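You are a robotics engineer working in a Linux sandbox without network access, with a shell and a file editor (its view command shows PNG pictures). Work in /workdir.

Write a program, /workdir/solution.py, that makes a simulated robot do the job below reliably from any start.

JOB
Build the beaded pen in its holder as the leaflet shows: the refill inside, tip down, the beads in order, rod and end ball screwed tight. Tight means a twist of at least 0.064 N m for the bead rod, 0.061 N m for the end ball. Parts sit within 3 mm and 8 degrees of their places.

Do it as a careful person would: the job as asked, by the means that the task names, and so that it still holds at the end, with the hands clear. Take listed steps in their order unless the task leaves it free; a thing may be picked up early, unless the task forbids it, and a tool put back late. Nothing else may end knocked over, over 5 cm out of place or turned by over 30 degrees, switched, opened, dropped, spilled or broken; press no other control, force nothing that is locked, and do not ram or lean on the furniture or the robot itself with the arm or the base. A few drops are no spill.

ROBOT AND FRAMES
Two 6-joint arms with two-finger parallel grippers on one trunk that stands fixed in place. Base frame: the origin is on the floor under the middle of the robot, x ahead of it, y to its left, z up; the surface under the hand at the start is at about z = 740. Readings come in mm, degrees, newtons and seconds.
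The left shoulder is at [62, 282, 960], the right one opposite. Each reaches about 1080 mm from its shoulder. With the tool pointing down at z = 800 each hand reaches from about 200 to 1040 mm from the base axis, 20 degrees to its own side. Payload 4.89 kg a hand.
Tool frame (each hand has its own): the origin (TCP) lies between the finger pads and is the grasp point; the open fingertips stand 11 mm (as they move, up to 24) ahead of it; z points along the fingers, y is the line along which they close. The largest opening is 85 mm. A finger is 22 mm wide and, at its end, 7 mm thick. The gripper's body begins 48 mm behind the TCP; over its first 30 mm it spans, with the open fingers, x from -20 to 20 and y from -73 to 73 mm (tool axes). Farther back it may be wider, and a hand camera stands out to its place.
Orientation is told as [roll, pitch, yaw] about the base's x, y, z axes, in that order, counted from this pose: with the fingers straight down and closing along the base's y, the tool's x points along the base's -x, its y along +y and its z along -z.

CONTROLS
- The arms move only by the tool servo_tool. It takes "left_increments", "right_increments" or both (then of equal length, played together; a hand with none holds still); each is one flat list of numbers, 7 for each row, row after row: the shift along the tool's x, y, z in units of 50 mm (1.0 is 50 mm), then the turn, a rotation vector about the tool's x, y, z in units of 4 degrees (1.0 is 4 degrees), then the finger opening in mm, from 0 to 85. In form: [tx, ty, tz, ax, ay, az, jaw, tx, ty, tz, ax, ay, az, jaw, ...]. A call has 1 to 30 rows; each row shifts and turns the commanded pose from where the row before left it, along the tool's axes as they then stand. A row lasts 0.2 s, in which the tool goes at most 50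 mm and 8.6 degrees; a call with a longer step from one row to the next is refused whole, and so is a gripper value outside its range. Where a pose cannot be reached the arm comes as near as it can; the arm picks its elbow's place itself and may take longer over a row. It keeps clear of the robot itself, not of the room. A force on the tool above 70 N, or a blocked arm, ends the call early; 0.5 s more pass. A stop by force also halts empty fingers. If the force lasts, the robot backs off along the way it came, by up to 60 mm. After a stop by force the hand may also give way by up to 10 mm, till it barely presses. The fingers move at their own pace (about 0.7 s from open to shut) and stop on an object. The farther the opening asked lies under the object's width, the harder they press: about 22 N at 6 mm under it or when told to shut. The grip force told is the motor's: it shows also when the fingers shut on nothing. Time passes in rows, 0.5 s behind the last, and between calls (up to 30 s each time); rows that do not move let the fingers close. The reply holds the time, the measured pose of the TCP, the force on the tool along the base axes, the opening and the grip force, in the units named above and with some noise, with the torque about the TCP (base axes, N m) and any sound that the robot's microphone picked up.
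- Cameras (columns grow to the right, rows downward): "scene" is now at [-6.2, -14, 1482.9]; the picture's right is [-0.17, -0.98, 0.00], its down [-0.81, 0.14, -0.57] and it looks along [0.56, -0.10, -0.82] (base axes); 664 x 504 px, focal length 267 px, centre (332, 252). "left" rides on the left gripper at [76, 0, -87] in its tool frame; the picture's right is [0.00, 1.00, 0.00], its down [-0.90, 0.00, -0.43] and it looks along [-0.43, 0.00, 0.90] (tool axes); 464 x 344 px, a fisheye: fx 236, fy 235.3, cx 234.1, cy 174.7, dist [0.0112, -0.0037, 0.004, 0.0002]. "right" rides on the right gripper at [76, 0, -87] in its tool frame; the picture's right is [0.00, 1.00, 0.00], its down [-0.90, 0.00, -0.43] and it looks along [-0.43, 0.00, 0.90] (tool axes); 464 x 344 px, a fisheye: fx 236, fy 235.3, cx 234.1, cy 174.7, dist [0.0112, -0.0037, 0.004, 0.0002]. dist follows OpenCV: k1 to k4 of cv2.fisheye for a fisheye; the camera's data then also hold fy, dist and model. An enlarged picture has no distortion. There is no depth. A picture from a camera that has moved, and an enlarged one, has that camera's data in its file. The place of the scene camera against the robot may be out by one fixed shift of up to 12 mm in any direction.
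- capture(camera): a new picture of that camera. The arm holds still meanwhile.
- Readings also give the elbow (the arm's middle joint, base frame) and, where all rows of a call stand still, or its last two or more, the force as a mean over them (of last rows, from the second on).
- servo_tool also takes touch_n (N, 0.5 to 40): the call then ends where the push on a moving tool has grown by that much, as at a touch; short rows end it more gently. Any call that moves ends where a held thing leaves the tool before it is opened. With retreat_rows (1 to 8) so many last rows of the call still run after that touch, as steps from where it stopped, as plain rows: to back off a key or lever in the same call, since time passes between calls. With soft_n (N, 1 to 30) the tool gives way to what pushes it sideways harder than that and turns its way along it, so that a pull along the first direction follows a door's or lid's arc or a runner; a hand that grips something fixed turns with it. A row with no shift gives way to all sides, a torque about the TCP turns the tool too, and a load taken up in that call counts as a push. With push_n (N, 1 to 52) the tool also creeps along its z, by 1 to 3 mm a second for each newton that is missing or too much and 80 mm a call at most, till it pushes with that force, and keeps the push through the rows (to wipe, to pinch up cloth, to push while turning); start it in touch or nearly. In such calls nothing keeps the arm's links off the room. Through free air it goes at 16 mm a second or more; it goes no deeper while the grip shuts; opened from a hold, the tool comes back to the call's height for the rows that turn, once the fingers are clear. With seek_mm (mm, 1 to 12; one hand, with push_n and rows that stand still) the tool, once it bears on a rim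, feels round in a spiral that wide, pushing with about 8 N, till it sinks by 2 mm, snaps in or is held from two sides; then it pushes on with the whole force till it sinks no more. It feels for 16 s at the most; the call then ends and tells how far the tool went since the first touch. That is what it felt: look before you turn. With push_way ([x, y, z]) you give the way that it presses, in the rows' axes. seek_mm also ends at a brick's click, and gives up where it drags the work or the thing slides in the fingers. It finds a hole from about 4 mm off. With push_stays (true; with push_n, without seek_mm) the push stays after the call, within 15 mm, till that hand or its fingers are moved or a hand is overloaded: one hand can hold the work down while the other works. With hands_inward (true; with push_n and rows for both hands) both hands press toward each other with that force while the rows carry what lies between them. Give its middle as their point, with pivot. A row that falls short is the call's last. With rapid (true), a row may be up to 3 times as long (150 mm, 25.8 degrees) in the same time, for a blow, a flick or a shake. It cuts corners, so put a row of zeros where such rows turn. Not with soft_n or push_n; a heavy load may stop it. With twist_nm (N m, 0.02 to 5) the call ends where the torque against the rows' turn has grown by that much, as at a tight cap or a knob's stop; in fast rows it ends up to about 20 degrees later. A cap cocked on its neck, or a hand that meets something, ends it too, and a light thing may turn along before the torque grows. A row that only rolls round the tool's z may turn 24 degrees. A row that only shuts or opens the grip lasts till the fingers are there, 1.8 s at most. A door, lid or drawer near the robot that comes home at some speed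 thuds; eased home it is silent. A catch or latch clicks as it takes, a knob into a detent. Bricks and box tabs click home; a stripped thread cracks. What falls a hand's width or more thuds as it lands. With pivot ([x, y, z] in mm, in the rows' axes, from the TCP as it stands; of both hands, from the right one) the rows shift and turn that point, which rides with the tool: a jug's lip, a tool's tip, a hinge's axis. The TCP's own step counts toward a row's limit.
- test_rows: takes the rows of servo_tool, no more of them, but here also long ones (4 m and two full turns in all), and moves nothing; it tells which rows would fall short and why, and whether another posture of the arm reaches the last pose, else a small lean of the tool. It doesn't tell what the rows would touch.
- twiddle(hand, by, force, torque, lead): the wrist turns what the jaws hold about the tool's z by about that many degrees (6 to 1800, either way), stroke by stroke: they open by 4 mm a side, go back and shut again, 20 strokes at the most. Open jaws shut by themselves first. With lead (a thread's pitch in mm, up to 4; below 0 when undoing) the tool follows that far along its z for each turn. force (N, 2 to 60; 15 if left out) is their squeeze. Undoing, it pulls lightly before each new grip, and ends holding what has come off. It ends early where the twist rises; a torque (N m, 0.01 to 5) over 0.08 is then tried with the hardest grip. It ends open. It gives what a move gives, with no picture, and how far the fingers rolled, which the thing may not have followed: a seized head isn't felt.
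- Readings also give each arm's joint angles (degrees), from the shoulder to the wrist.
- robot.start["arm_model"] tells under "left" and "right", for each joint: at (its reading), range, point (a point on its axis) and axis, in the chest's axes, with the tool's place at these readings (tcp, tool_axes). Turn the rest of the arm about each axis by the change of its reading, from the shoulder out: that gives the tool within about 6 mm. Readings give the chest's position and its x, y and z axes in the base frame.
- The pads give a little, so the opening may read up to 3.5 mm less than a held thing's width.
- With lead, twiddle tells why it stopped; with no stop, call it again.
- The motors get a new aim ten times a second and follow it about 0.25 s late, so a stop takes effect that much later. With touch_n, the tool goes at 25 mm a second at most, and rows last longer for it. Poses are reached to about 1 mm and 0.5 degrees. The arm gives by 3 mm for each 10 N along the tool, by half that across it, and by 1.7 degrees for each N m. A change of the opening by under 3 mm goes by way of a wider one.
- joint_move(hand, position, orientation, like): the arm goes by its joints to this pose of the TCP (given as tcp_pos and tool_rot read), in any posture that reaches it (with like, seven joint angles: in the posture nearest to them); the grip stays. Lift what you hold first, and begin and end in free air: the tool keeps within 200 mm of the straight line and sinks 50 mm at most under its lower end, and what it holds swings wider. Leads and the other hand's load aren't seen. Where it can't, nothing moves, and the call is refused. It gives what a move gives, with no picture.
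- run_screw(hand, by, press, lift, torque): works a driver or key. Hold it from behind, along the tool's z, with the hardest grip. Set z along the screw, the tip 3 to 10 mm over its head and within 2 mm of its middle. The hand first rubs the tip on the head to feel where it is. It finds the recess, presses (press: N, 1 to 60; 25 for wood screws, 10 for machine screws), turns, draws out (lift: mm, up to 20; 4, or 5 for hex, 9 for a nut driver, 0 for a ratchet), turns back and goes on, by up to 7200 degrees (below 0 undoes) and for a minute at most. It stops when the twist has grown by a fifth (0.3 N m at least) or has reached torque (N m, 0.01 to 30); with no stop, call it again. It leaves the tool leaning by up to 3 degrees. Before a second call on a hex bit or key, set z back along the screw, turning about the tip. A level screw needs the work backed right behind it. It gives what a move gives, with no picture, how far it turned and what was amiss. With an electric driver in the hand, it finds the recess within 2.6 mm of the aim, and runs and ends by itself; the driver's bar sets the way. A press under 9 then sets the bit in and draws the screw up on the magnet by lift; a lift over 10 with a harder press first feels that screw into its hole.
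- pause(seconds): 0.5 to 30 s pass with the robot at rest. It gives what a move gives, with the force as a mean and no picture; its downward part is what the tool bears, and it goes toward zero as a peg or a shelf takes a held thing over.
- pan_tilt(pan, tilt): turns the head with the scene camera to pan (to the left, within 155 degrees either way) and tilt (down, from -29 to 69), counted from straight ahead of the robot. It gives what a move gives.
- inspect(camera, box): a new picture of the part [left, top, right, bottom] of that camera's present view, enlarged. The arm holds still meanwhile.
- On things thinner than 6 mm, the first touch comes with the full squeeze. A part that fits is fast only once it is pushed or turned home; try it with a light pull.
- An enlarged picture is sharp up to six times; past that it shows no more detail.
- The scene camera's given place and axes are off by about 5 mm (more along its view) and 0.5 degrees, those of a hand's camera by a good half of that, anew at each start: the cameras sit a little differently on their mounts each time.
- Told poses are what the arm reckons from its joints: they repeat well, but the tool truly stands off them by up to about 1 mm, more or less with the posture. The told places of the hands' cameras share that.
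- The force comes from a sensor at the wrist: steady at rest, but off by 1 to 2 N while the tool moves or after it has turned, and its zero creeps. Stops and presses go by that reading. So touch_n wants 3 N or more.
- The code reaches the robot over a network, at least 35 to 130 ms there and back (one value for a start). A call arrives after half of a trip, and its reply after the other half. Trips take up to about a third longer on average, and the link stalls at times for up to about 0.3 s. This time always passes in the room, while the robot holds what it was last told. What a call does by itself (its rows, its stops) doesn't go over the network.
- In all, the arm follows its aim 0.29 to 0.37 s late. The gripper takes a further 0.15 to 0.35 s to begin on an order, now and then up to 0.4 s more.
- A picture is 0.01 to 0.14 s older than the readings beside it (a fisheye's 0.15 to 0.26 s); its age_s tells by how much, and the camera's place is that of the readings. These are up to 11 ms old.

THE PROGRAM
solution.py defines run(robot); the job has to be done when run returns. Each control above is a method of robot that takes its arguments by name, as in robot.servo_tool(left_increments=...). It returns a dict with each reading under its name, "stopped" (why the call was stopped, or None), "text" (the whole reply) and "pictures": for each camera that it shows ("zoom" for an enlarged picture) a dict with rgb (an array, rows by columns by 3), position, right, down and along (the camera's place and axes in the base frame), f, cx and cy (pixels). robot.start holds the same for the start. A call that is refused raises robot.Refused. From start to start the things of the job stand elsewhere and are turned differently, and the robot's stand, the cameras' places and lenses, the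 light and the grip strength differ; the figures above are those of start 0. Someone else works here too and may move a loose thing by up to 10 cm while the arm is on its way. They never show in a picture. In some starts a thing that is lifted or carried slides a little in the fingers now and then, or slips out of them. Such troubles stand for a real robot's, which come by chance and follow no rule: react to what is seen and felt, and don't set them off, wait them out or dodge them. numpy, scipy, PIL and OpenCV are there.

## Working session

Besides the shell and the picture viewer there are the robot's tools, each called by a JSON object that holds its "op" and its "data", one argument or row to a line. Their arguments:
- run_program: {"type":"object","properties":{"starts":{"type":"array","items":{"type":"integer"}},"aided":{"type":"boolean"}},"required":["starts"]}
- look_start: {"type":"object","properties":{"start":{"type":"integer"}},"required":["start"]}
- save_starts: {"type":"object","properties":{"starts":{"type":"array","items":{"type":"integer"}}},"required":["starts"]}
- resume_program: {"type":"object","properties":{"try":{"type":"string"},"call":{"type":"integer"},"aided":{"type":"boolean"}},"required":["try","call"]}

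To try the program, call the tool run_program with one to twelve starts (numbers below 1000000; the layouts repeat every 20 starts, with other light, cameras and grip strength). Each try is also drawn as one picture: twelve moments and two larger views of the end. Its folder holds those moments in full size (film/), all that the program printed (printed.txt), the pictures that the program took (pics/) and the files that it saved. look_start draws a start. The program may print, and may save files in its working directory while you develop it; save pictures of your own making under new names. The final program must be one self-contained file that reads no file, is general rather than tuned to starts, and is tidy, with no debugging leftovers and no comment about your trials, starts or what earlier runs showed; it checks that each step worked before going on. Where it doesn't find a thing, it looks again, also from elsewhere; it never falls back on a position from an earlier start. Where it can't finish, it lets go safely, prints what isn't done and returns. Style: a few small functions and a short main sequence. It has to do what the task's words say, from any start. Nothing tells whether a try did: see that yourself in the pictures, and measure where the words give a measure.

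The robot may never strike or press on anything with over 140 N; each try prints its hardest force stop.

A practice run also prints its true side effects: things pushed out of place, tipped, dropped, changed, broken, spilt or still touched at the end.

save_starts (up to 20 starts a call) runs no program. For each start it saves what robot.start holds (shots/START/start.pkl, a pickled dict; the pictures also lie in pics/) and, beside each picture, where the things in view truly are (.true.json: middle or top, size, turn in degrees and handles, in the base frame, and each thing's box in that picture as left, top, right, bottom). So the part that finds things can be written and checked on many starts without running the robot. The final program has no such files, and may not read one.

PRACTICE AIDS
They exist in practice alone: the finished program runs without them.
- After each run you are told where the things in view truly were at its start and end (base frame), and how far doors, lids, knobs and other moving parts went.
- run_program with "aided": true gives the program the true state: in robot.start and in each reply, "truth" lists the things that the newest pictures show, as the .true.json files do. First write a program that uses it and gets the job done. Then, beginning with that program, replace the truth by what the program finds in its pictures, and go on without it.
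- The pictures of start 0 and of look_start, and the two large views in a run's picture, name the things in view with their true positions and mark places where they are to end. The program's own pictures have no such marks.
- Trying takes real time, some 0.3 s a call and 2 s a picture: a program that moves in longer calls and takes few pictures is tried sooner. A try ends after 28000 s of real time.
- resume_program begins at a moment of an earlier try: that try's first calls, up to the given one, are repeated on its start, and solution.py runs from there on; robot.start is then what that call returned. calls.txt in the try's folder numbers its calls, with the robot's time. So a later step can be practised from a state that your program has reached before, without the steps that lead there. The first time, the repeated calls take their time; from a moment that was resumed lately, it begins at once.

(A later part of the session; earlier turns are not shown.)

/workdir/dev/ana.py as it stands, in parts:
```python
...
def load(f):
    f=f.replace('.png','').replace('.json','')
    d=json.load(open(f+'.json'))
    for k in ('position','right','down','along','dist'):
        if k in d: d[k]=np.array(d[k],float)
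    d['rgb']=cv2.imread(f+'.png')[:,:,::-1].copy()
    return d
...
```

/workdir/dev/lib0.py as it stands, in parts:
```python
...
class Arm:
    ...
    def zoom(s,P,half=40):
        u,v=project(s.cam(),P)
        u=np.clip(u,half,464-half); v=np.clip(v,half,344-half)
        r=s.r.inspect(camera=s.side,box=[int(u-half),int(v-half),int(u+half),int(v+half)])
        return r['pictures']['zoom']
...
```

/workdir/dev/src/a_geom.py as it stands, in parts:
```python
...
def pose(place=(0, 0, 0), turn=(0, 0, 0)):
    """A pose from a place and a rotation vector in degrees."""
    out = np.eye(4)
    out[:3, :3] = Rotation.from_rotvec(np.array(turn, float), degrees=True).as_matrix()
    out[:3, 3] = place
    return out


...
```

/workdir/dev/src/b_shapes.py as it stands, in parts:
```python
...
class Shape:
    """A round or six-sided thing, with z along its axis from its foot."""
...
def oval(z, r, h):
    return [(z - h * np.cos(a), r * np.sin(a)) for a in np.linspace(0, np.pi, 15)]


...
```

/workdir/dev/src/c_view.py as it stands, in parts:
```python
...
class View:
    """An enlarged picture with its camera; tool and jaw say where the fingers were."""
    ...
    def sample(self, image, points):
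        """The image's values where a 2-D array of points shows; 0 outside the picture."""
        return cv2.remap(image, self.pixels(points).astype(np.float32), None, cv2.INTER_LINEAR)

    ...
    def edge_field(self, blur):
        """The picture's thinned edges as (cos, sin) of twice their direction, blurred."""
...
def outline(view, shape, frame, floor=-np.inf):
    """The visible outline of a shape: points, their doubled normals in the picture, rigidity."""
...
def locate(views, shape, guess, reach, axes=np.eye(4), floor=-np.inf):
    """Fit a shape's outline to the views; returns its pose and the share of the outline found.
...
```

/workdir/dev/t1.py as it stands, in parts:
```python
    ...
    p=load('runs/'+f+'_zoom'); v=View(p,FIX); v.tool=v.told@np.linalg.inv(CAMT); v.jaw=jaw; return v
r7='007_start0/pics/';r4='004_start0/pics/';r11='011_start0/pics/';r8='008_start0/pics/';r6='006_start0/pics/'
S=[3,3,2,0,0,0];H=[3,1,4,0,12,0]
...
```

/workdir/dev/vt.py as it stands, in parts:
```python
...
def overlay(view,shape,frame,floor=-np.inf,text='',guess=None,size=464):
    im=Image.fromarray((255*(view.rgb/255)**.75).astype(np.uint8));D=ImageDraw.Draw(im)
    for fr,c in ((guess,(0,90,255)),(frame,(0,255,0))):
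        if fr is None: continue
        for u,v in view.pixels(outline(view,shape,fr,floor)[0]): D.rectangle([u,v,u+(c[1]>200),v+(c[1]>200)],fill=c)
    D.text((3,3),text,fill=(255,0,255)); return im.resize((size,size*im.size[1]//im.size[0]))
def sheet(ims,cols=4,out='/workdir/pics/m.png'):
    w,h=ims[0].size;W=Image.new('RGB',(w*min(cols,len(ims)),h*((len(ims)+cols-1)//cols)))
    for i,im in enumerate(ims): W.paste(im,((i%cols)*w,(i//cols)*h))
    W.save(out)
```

View /workdir/pics/m2.png

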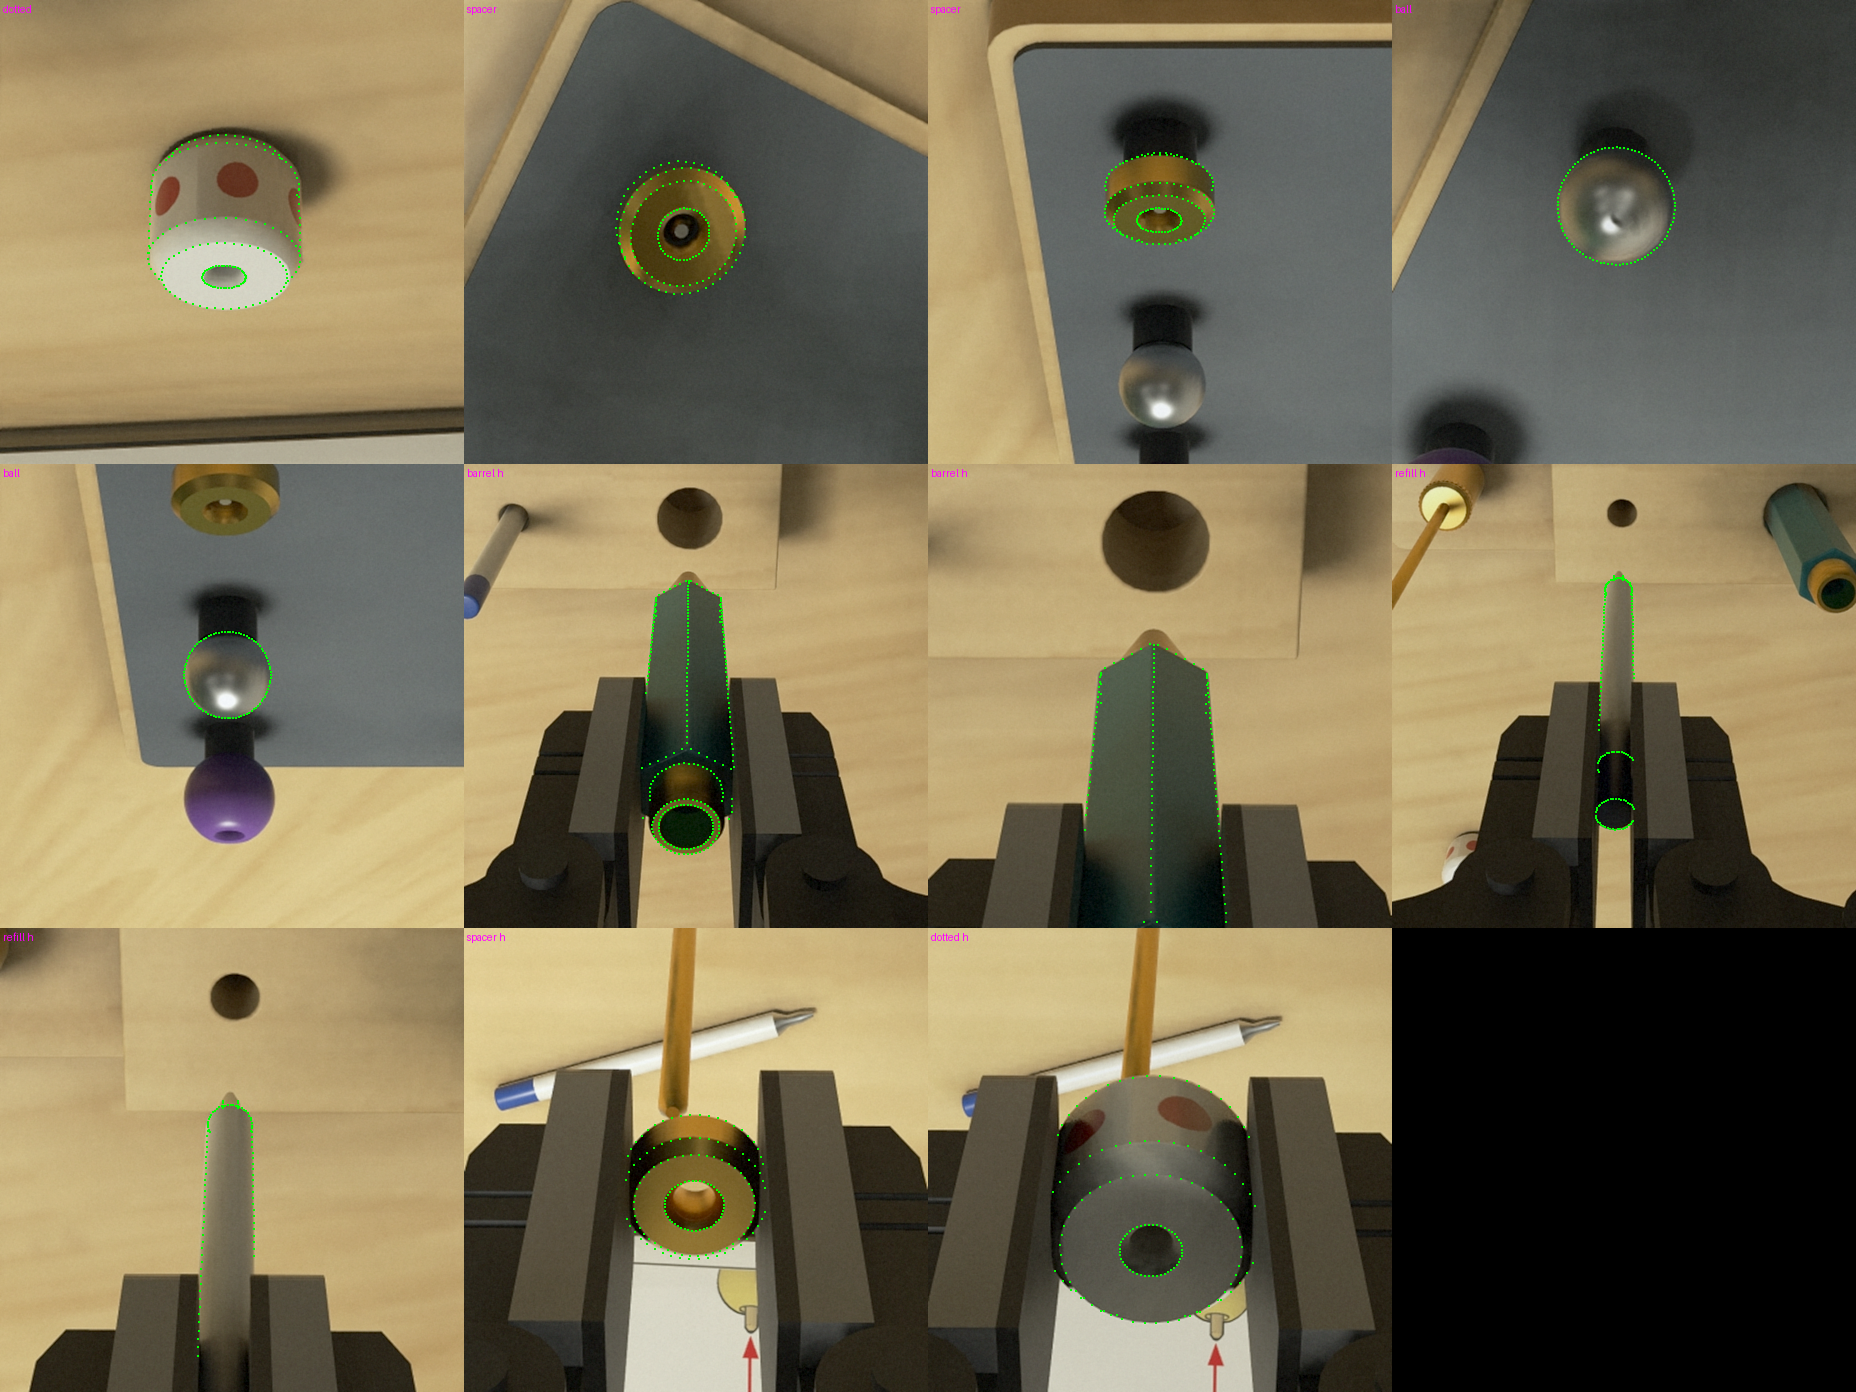

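View /workdir/start0/pics/000_scene.png

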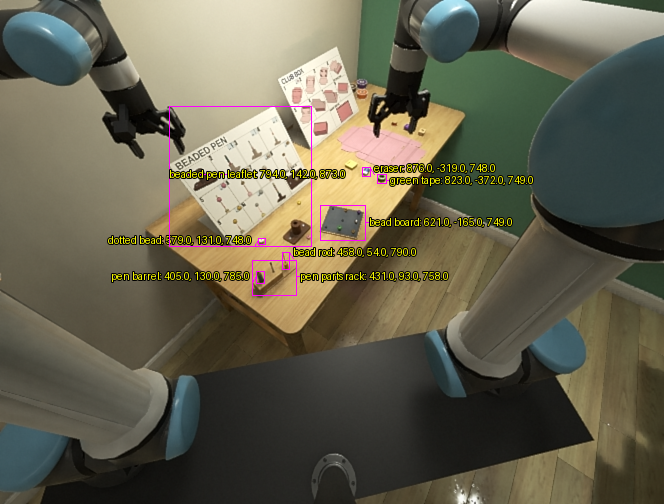

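View /workdir/pics/m.png

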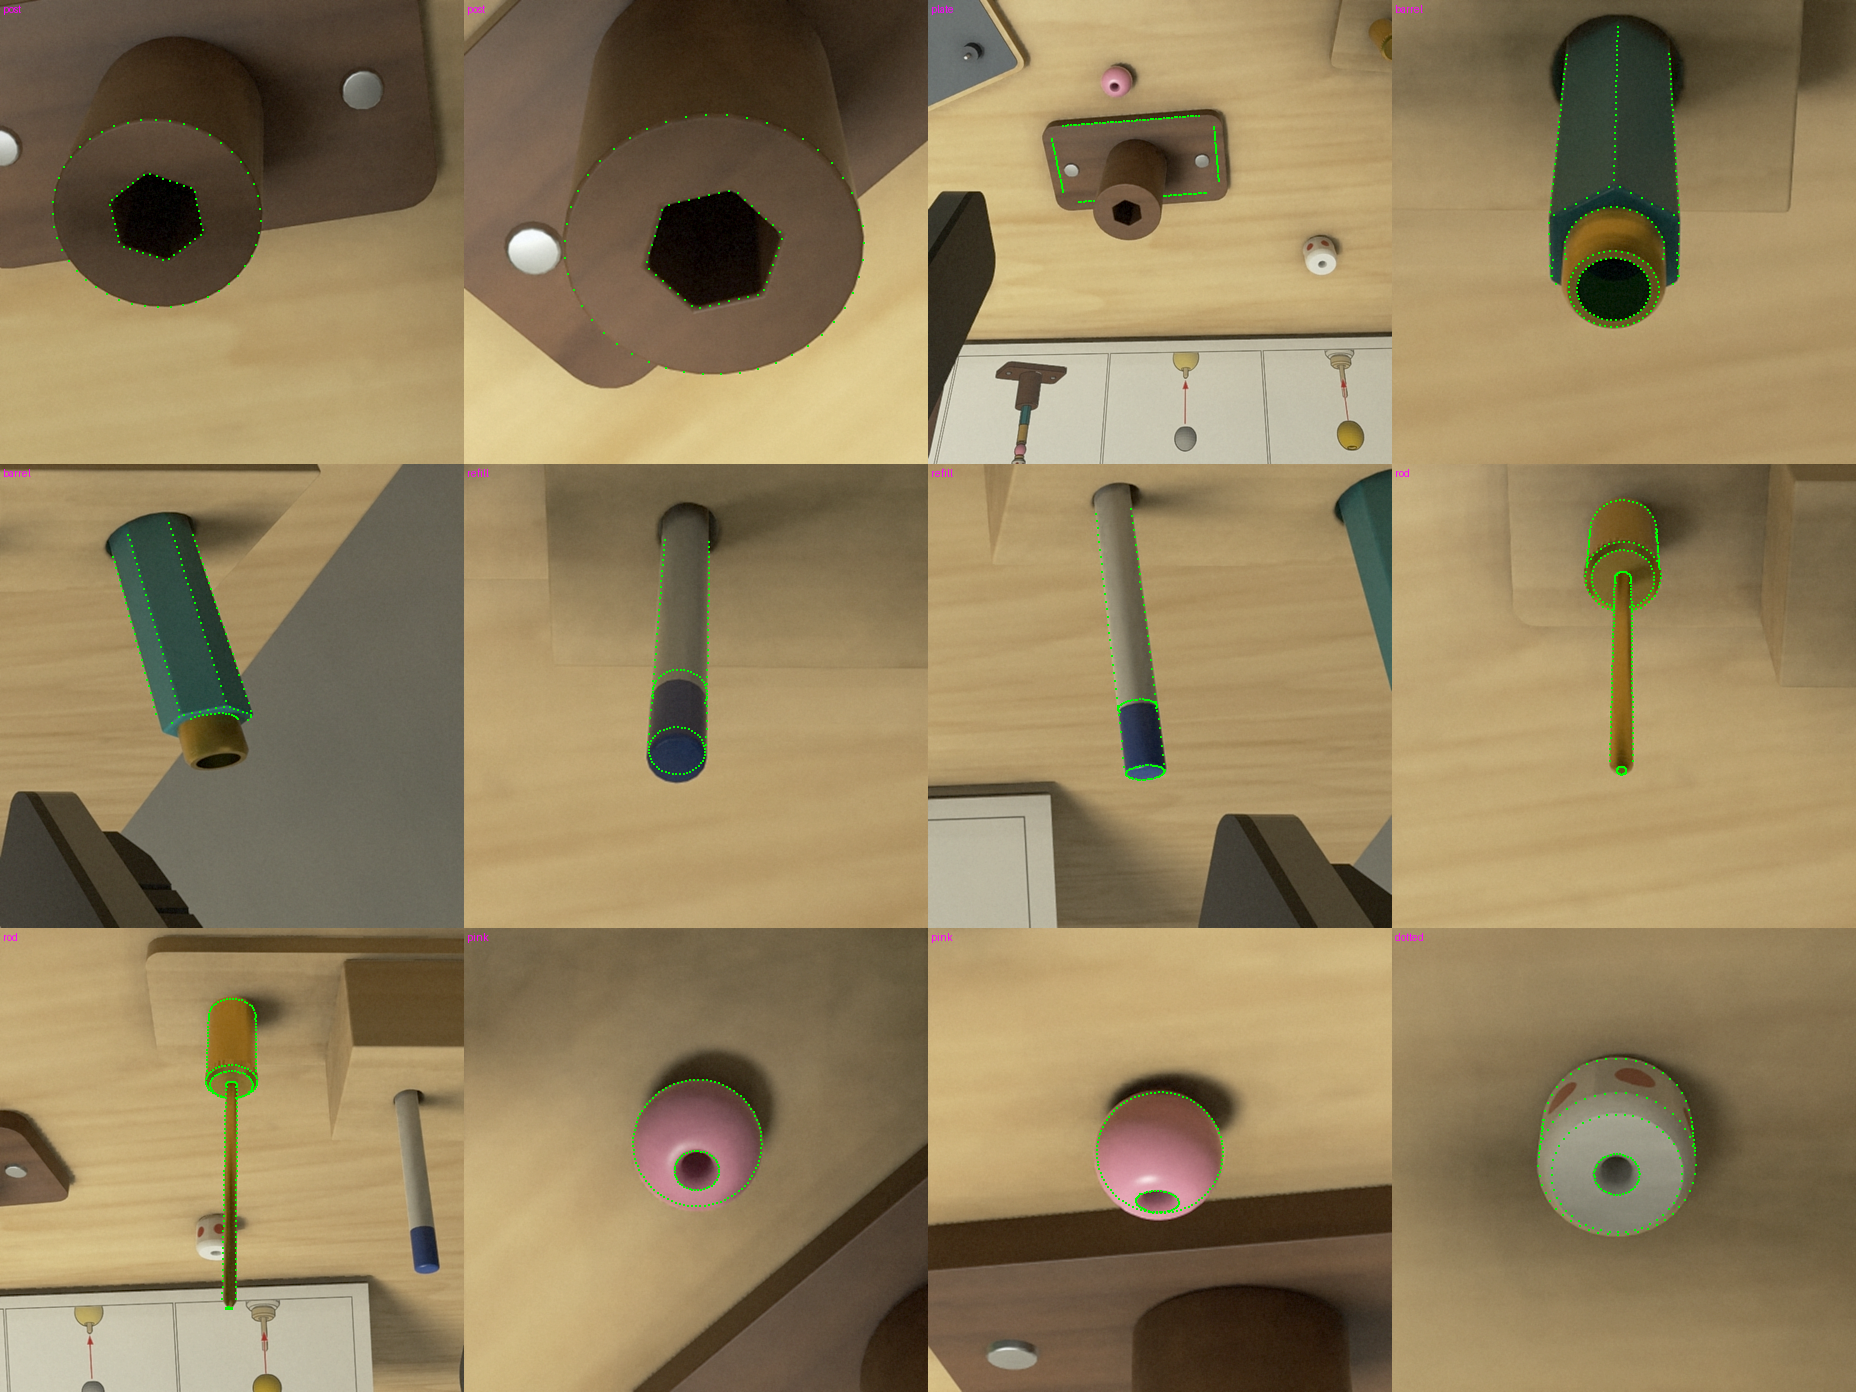

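```bash
cd /workdir; cat > dev/t2.py <<'E'
from dev.vt import *
import itertools
CAMT=pose((76,0,-87));CAMT[:3,:3]=np.array([[0,-.9018,-.4321],[1,0,0],[0,-.4321,.9018]])
FIX=pose(CAMT[:3,:3].T@[-2.207,.189,-.43],np.degrees([.00283,.00251,-.00733]))
def V(f,jaw=85):
    p=load('runs/'+f+'_zoom'); v=View(p,FIX); v.tool=v.told@np.linalg.inv(CAMT); v.jaw=jaw; return v
r7='007_start0/pics/';r4='004_start0/pics/';r11='011_start0/pics/';r8='008_start0/pics/';r6='006_start0/pics/'
from scipy.optimize import minimize
def pf(name,vs,mk,p0,g,free=(0,1,2),floor=-1):
    f,m=locate(vs,mk(*p0),g,[3,3,2,0,0,0] if len(free)<4 else [3,3,2,3,3,0],floor=floor)
    p=np.array(p0,float)
    def fr(x):
        d=np.zeros(6);d[list(free)]=x[len(p0):];return f@pose(d[:3],d[3:])
    x=np.r_[p,np.zeros(len(free))]
    for blur in (3,1.5):
        def sc(x):
            s=mk(*x[:len(p0)]);o=[]
            for v in vs:
                P,N,_=outline(v,s,fr(x),floor);o.append((v.sample(v.edge_field(blur),P[None])[0]*N).sum(1).clip(-.2,1))
            return -np.hstack(o).mean()
        r=minimize(sc,x,method='Nelder-Mead',options=dict(initial_simplex=np.vstack([x,x+np.eye(len(x))*.15*blur]),maxfev=700));x=r.x
    print(name,x[:len(p0)].round(2),fr(x)[:3,3].round(2),round(r.fun,2));return [overlay(v,mk(*x[:len(p0)]),fr(x),floor,name) for v in vs]
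ims=[]
ims+=pf('round',[V(r4+'029'),V(r7+'022')],lambda r,h,t,hr:Shape(oval(7.2,r,h),rings=[(t,hr)],balls=[(7.2,r,h)],middle=7),[8,7.9,14.4,2.7],pose((566,-32,740)))
ims+=pf('spacer',[V(r4+'025'),V(r7+'015')],lambda r,c,t,hr:Shape([(0,t),(c,r),(6-c,r),(5.9,t)],rings=[(6,t),(6,hr),(0,t),(c,r),(6-c,r)],middle=3),[6.5,1,5.5,2.7],pose((556,-191,754)))
ims+=pf('dotted',[V(r4+'034'),V(r7+'028')],lambda r,c,t,hr,h:Shape([(0,t),(c,r),(h-c,r),(h-.1,t)],rings=[(h,t),(h,hr),(0,t),(c,r),(h-c,r)],tubes=[(c,h-c,r)],middle=8),[9.5,2.5,7.8,2.7,16],pose((578,132,740)))
ims+=pf('refill',[V(r4+'014'),V(r7+'009')],lambda r,b:Shape([(0,r),(77.9,r)],rings=[(b,r),(78,r)],tubes=[(8,78,r)],middle=66),[2.8,67.5],pose((431,94,746)),(0,1,2,3,4),777)
ims+=pf('rod',[V(r4+'017'),V(r7+'006')],lambda r,h,t,e,er,k:Shape([(0,r),(h-1,7),(h-.1,t),(h,1.5),(e-1,1.5)],rings=[(0,r),(h,t),(h,1.5),(e,er),(e-1,1.5)],tubes=[(0,20,r),(21,h-1,k),(26,e-1,1.5)],middle=25),[6.75,25,5.7,87,.7,7.1],pose((459,55,746)))
ims+=pf('plate',[V(r4+'003')],lambda a,b:Shape([(0,17),(54,17)],middle=8,lines=[((-38,b,8),(38,b,8)),((-38,-b,8),(38,-b,8)),((a,-18,8),(a,18,8)),((-a,-18,8),(-a,18,8))]),[50,28],pose((600.1,6.07,740),(0,0,-45)),(0,1))
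sheet(ims)
E
python dev/t2.py 2>&1 || PYTHONPATH=. python dev/t2.py
python - <<'E'
import pickle
s=pickle.load(open('/workdir/shots/0/start.pkl','rb'))
for j in s['arm_model']['right']['joints'] if isinstance(s['arm_model']['right'],dict) and 'joints' in s['arm_model']['right'] else [s['arm_model']['right']]: print(j)
print({k:v for k,v in s['arm_model']['right'].items() if k!='joints'})
print(s.keys())
E
```

```text
round [ 8.12  8.29 14.13  2.73] [566.52 -32.97 740.15] -0.87
spacer [6.62 1.23 5.49 2.76] [ 557.07 -189.95  753.77] -0.69
dotted [ 9.58  2.54  8.07  2.64 16.98] [578.99 130.6  739.29] -0.75
refill [ 2.83 68.29] [429.47  92.16 745.43] -0.63
rod [ 6.68 25.98  5.87 87.99  0.66  7.01] [457.44  54.14 745.79] -0.59
plate [51.18 27.93] [599.97   7.22 739.69] -0.9
{'at': [-0.1, 7.24, 0.0, 89.15, 96.44, 89.99, -0.11], 'range': [[-170.0, 170.0], [-95.0, 112.0], [0.0, 0.0], [2.0, 164.0], [-66.0, 273.0], [-170.0, 170.0], [-175.0, 175.0]], 'point': [[60.0, -420.0, 0.0], [60.3, -282.0, 0.0], [60.3, -282.0, 0.0], [113.6, -413.1, 421.6], [503.1, -413.8, 378.0], [503.4, -286.8, 378.0], [603.5, -287.0, 278.0]], 'axis': [[0.0, 0.0, 1.0], [0.0018, 1.0, 0.0], [0.0, 0.0, 0.0], [0.0018, 1.0, 0.0], [-0.0018, -1.0, 0.0], [-1.0, 0.0018, -0.0008], [0.0008, 0.0002, -1.0]], 'slides': [False, False, False, False, False, False, False], 'tcp': [603.6, -286.9, 136.0], 'tool_axes': [[-1.0, -0.0001, -0.0008], [-0.0001, 1.0, 0.0002], [0.0008, 0.0002, -1.0]]}
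{'at': [-0.1, 7.24, 0.0, 89.15, 96.44, 89.99, -0.11], 'range': [[-170.0, 170.0], [-95.0, 112.0], [0.0, 0.0], [2.0, 164.0], [-66.0, 273.0], [-170.0, 170.0], [-175.0, 175.0]], 'point': [[60.0, -420.0, 0.0], [60.3, -282.0, 0.0], [60.3, -282.0, 0.0], [113.6, -413.1, 421.6], [503.1, -413.8, 378.0], [503.4, -286.8, 378.0], [603.5, -287.0, 278.0]], 'axis': [[0.0, 0.0, 1.0], [0.0018, 1.0, 0.0], [0.0, 0.0, 0.0], [0.0018, 1.0, 0.0], [-0.0018, -1.0, 0.0], [-1.0, 0.0018, -0.0008], [0.0008, 0.0002, -1.0]], 'slides': [False, False, False, False, False, False, False], 'tcp': [603.6, -286.9, 136.0], 'tool_axes': [[-1.0, -0.0001, -0.0008], [-0.0001, 1.0, 0.0002], [0.0008, 0.0002, -1.0]]}
dict_keys(['stopped', 'text', 'time_s', 'left_tcp_pos', 'left_tool_rot', 'left_force', 'left_ft_torque', 'left_gripper_width', 'left_finger_force', 'left_joint angles', 'left_elbow', 'right_tcp_pos', 'right_tool_rot', 'right_force', 'right_ft_torque', 'right_gripper_width', 'right_finger_force', 'right_joint angles', 'right_elbow', 'chest position', 'chest axes', 'head pan, tilt', 'pictures', 'arm_model'])
```

View /workdir/pics/m.png

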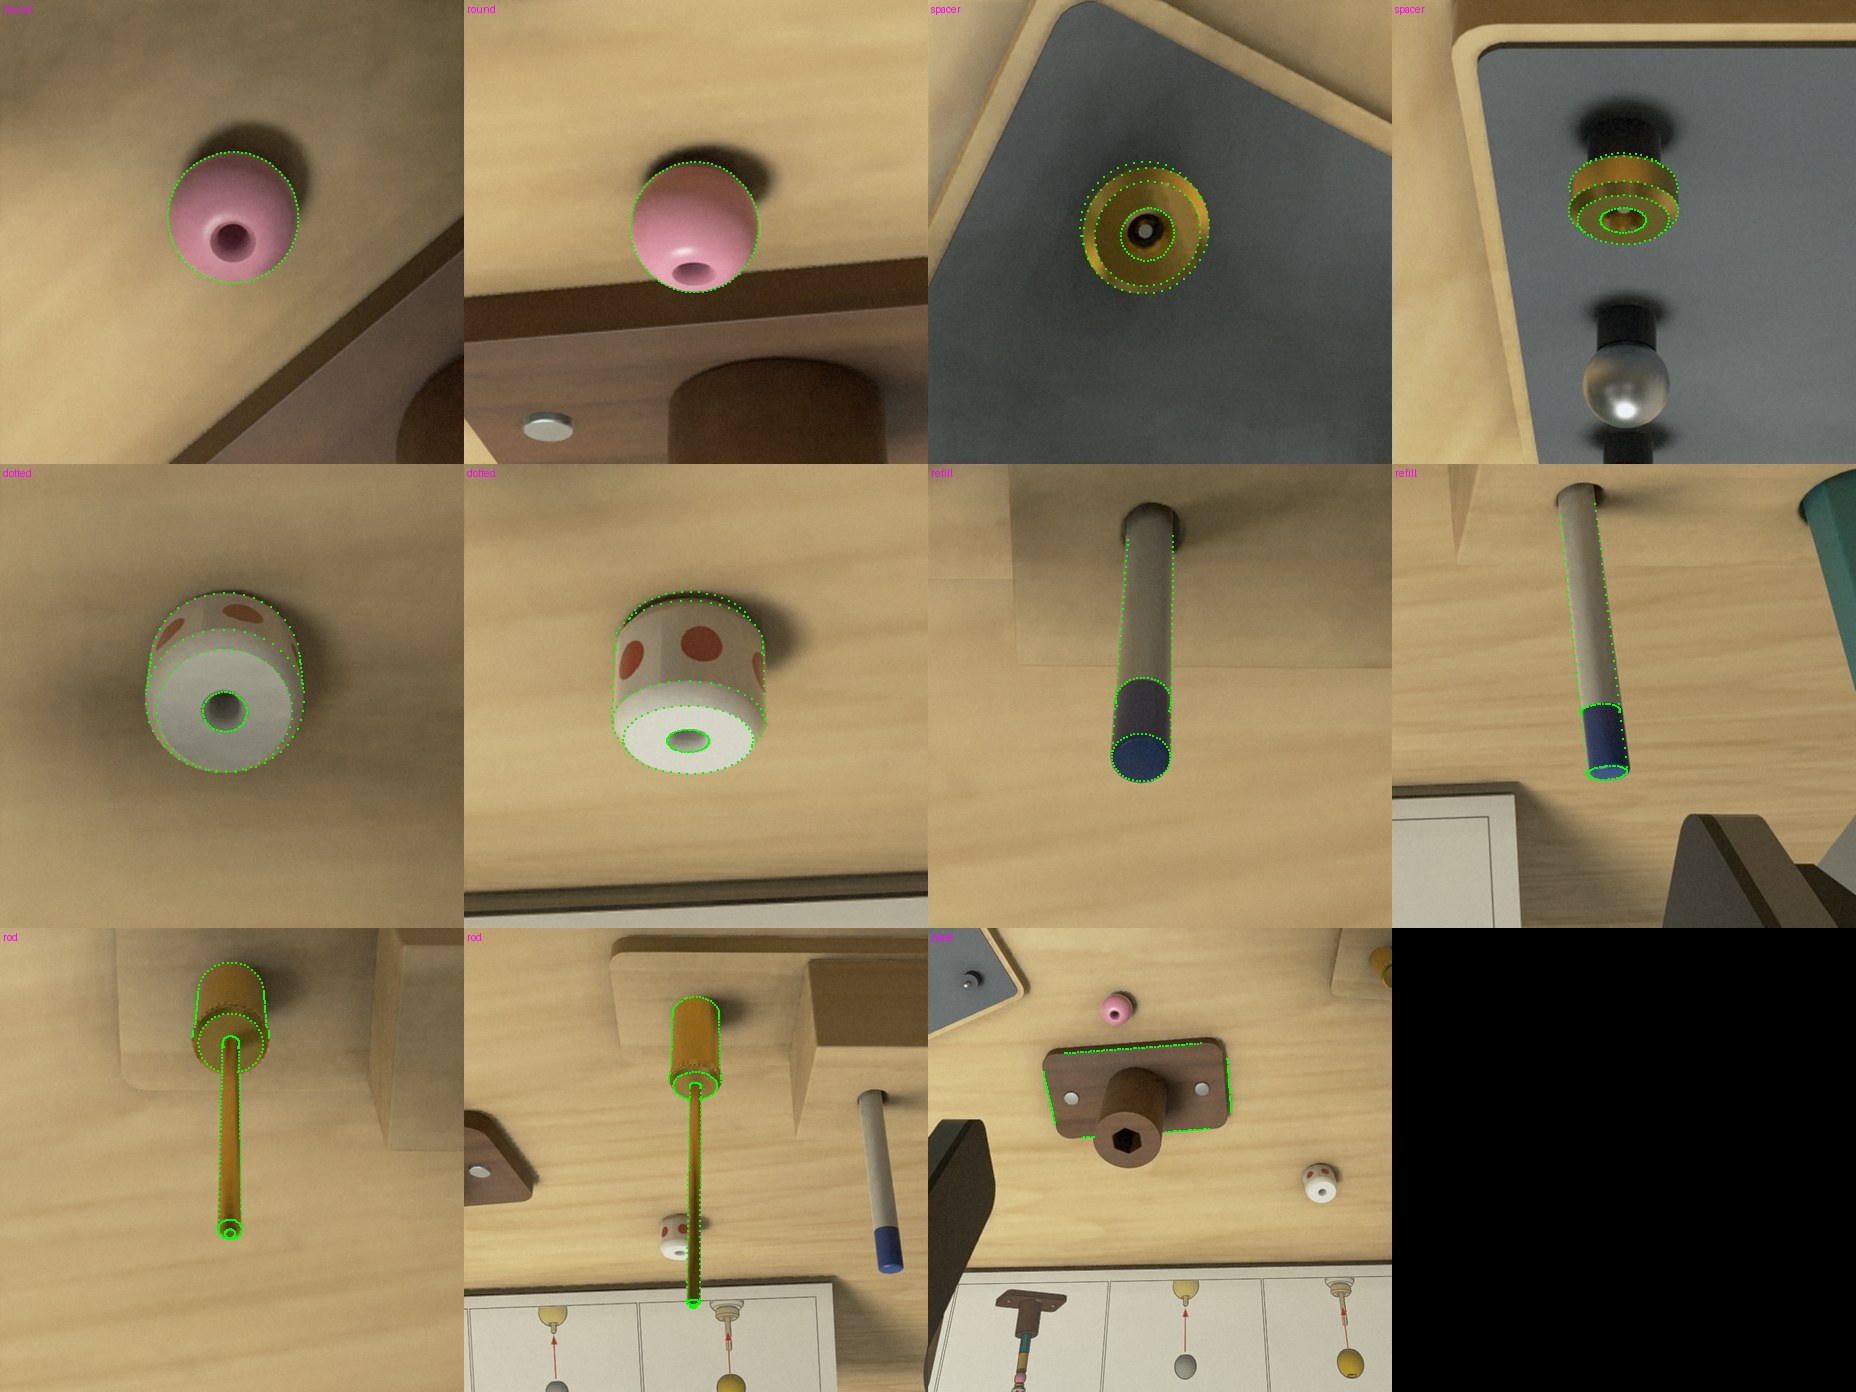

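```bash
cd /workdir
cat > dev/t3.py <<'E'
from dev.vt import *
from dev.truth import truth
PAL={"wood":(0,0,0),"shade":(0,0,-.5),"slate":(-.21,.42,-.6),"brass":(.2,-.6,-.6),"gold":(.07,-.3,-.5),"white":(-.12,.31,.15),"grey":(-.12,.28,-.2),"green":(-.6,-.2,-.4),"brown":(.19,.08,-1.2),"blue":(-.22,.78,-1),"teal":(-.5,.25,-.85),"pink":(.27,.46,-.25),"purple":(.21,.98,-.85),"yellow":(.02,-.72,0),"dark":(-.15,.35,-2)}
COL=np.array([(230,200,150),(190,160,110),(90,110,140),(255,120,0),(180,160,0),(255,255,255),(200,200,200),(0,255,0),(100,40,10),(0,0,255),(0,200,200),(255,0,150),(150,0,255),(255,255,0),(0,0,0)],np.uint8)
ims=[]
for s in map(int,sys.argv[1:]):
    fs=sorted(glob.glob(f'runs/010_start{s}/pics/*zoom.png'))[:4]; vs=[View(load(f)) for f in fs]
    X,Y=np.mgrid[1000:250:-1,400:-400:-1];G=np.dstack([X,Y,0*X+748.])
    ims_=[v.sample(v.rgb,G) for v in vs];ms=[v.sample(np.ones(v.rgb.shape[:2],np.float32),G)>.99 for v in vs]
    print(s,[np.median(ims_[i][ms[i]&ms[j]]/(ims_[j][ms[i]&ms[j]]+.1),0).round(2) for i in range(4) for j in range(i) if (ms[i]&ms[j]).sum()>500][:3])
    top=np.zeros(G.shape,np.float32)
    for i,m in zip(ims_,ms): top[m]=i[m]
    L=np.log(cv2.GaussianBlur(top,(0,0),.8)+4);T=np.dstack([L[...,0]-L[...,1],L[...,2]-L[...,1],L[...,1]])
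    w=T[(T[...,0]>.05)&(T[...,1]<-.25)];w=np.median(w[w[:,2]>np.median(w[:,2])],0);print(w)
    K=(((T-w)[...,None,:]-np.array(list(PAL.values())))**2@[1.5,1,.1]).argmin(2)
    ims+=[Image.fromarray(top.astype(np.uint8)).resize((640,600)),Image.fromarray(COL[K]).resize((640,600),Image.NEAREST)]
sheet(ims[0::2][:3]+ims[1::2][:3],3)
E
export PYTHONPATH=/workdir; python dev/t3.py 4 10 17
```

```text
Traceback (most recent call last):
  File "/workdir/dev/t3.py", line 1, in <module>
    from dev.vt import *
  File "/workdir/dev/vt.py", line 3, in <module>
    exec(''.join(open(f).read() for f in sorted(glob.glob('/workdir/dev/src/*.py'))))
    ~~~~^^^^^^^^^^^^^^^^^^^^^^^^^^^^^^^^^^^^^^^^^^^^^^^^^^^^^^^^^^^^^^^^^^^^^^^^^^^^^
  File "<string>", line 8, in <module>
ModuleNotFoundError: No module named 'cv2'
```

View /workdir/pics/m.png

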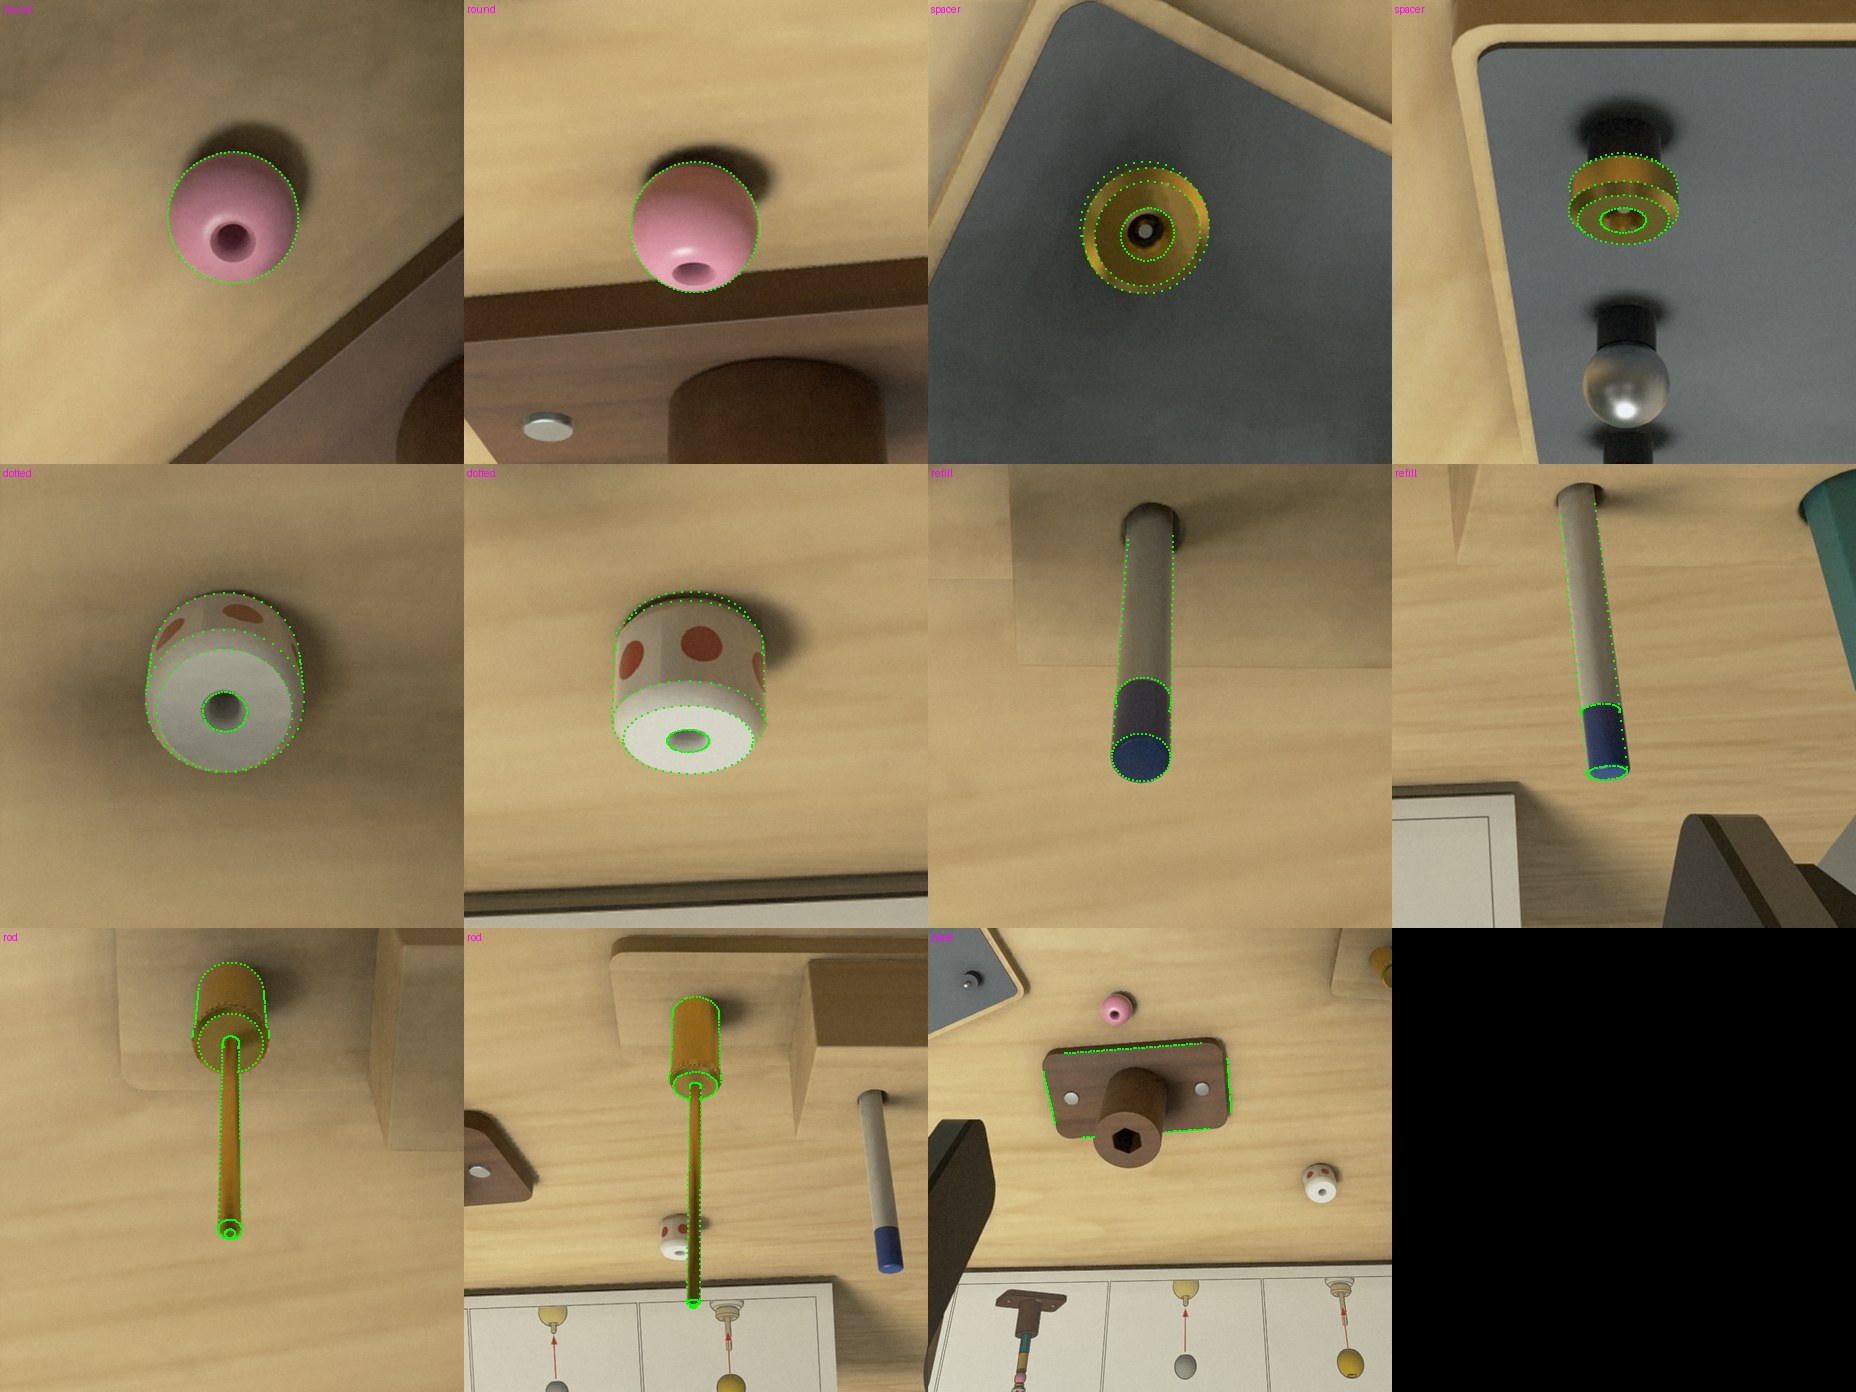

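```bash
cd /workdir; python -m dev.t3 4 10 17
```

```text
4 [array([1.11, 1.11, 1.11], dtype=float32), array([1., 1., 1.], dtype=float32), array([0.9, 0.9, 0.9], dtype=float32)]
[ 0.12467074 -0.32820606  4.952201  ]
10 [array([1.05, 1.06, 1.06], dtype=float32), array([1.09, 1.11, 1.13], dtype=float32), array([1.05, 1.06, 1.06], dtype=float32)]
[ 0.12379885 -0.416826    5.2191    ]
17 [array([1.08, 1.1 , 1.11], dtype=float32), array([1.04, 1.05, 1.07], dtype=float32), array([0.97, 0.96, 0.95], dtype=float32)]
[ 0.14131641 -0.36675406  5.2702312 ]
```

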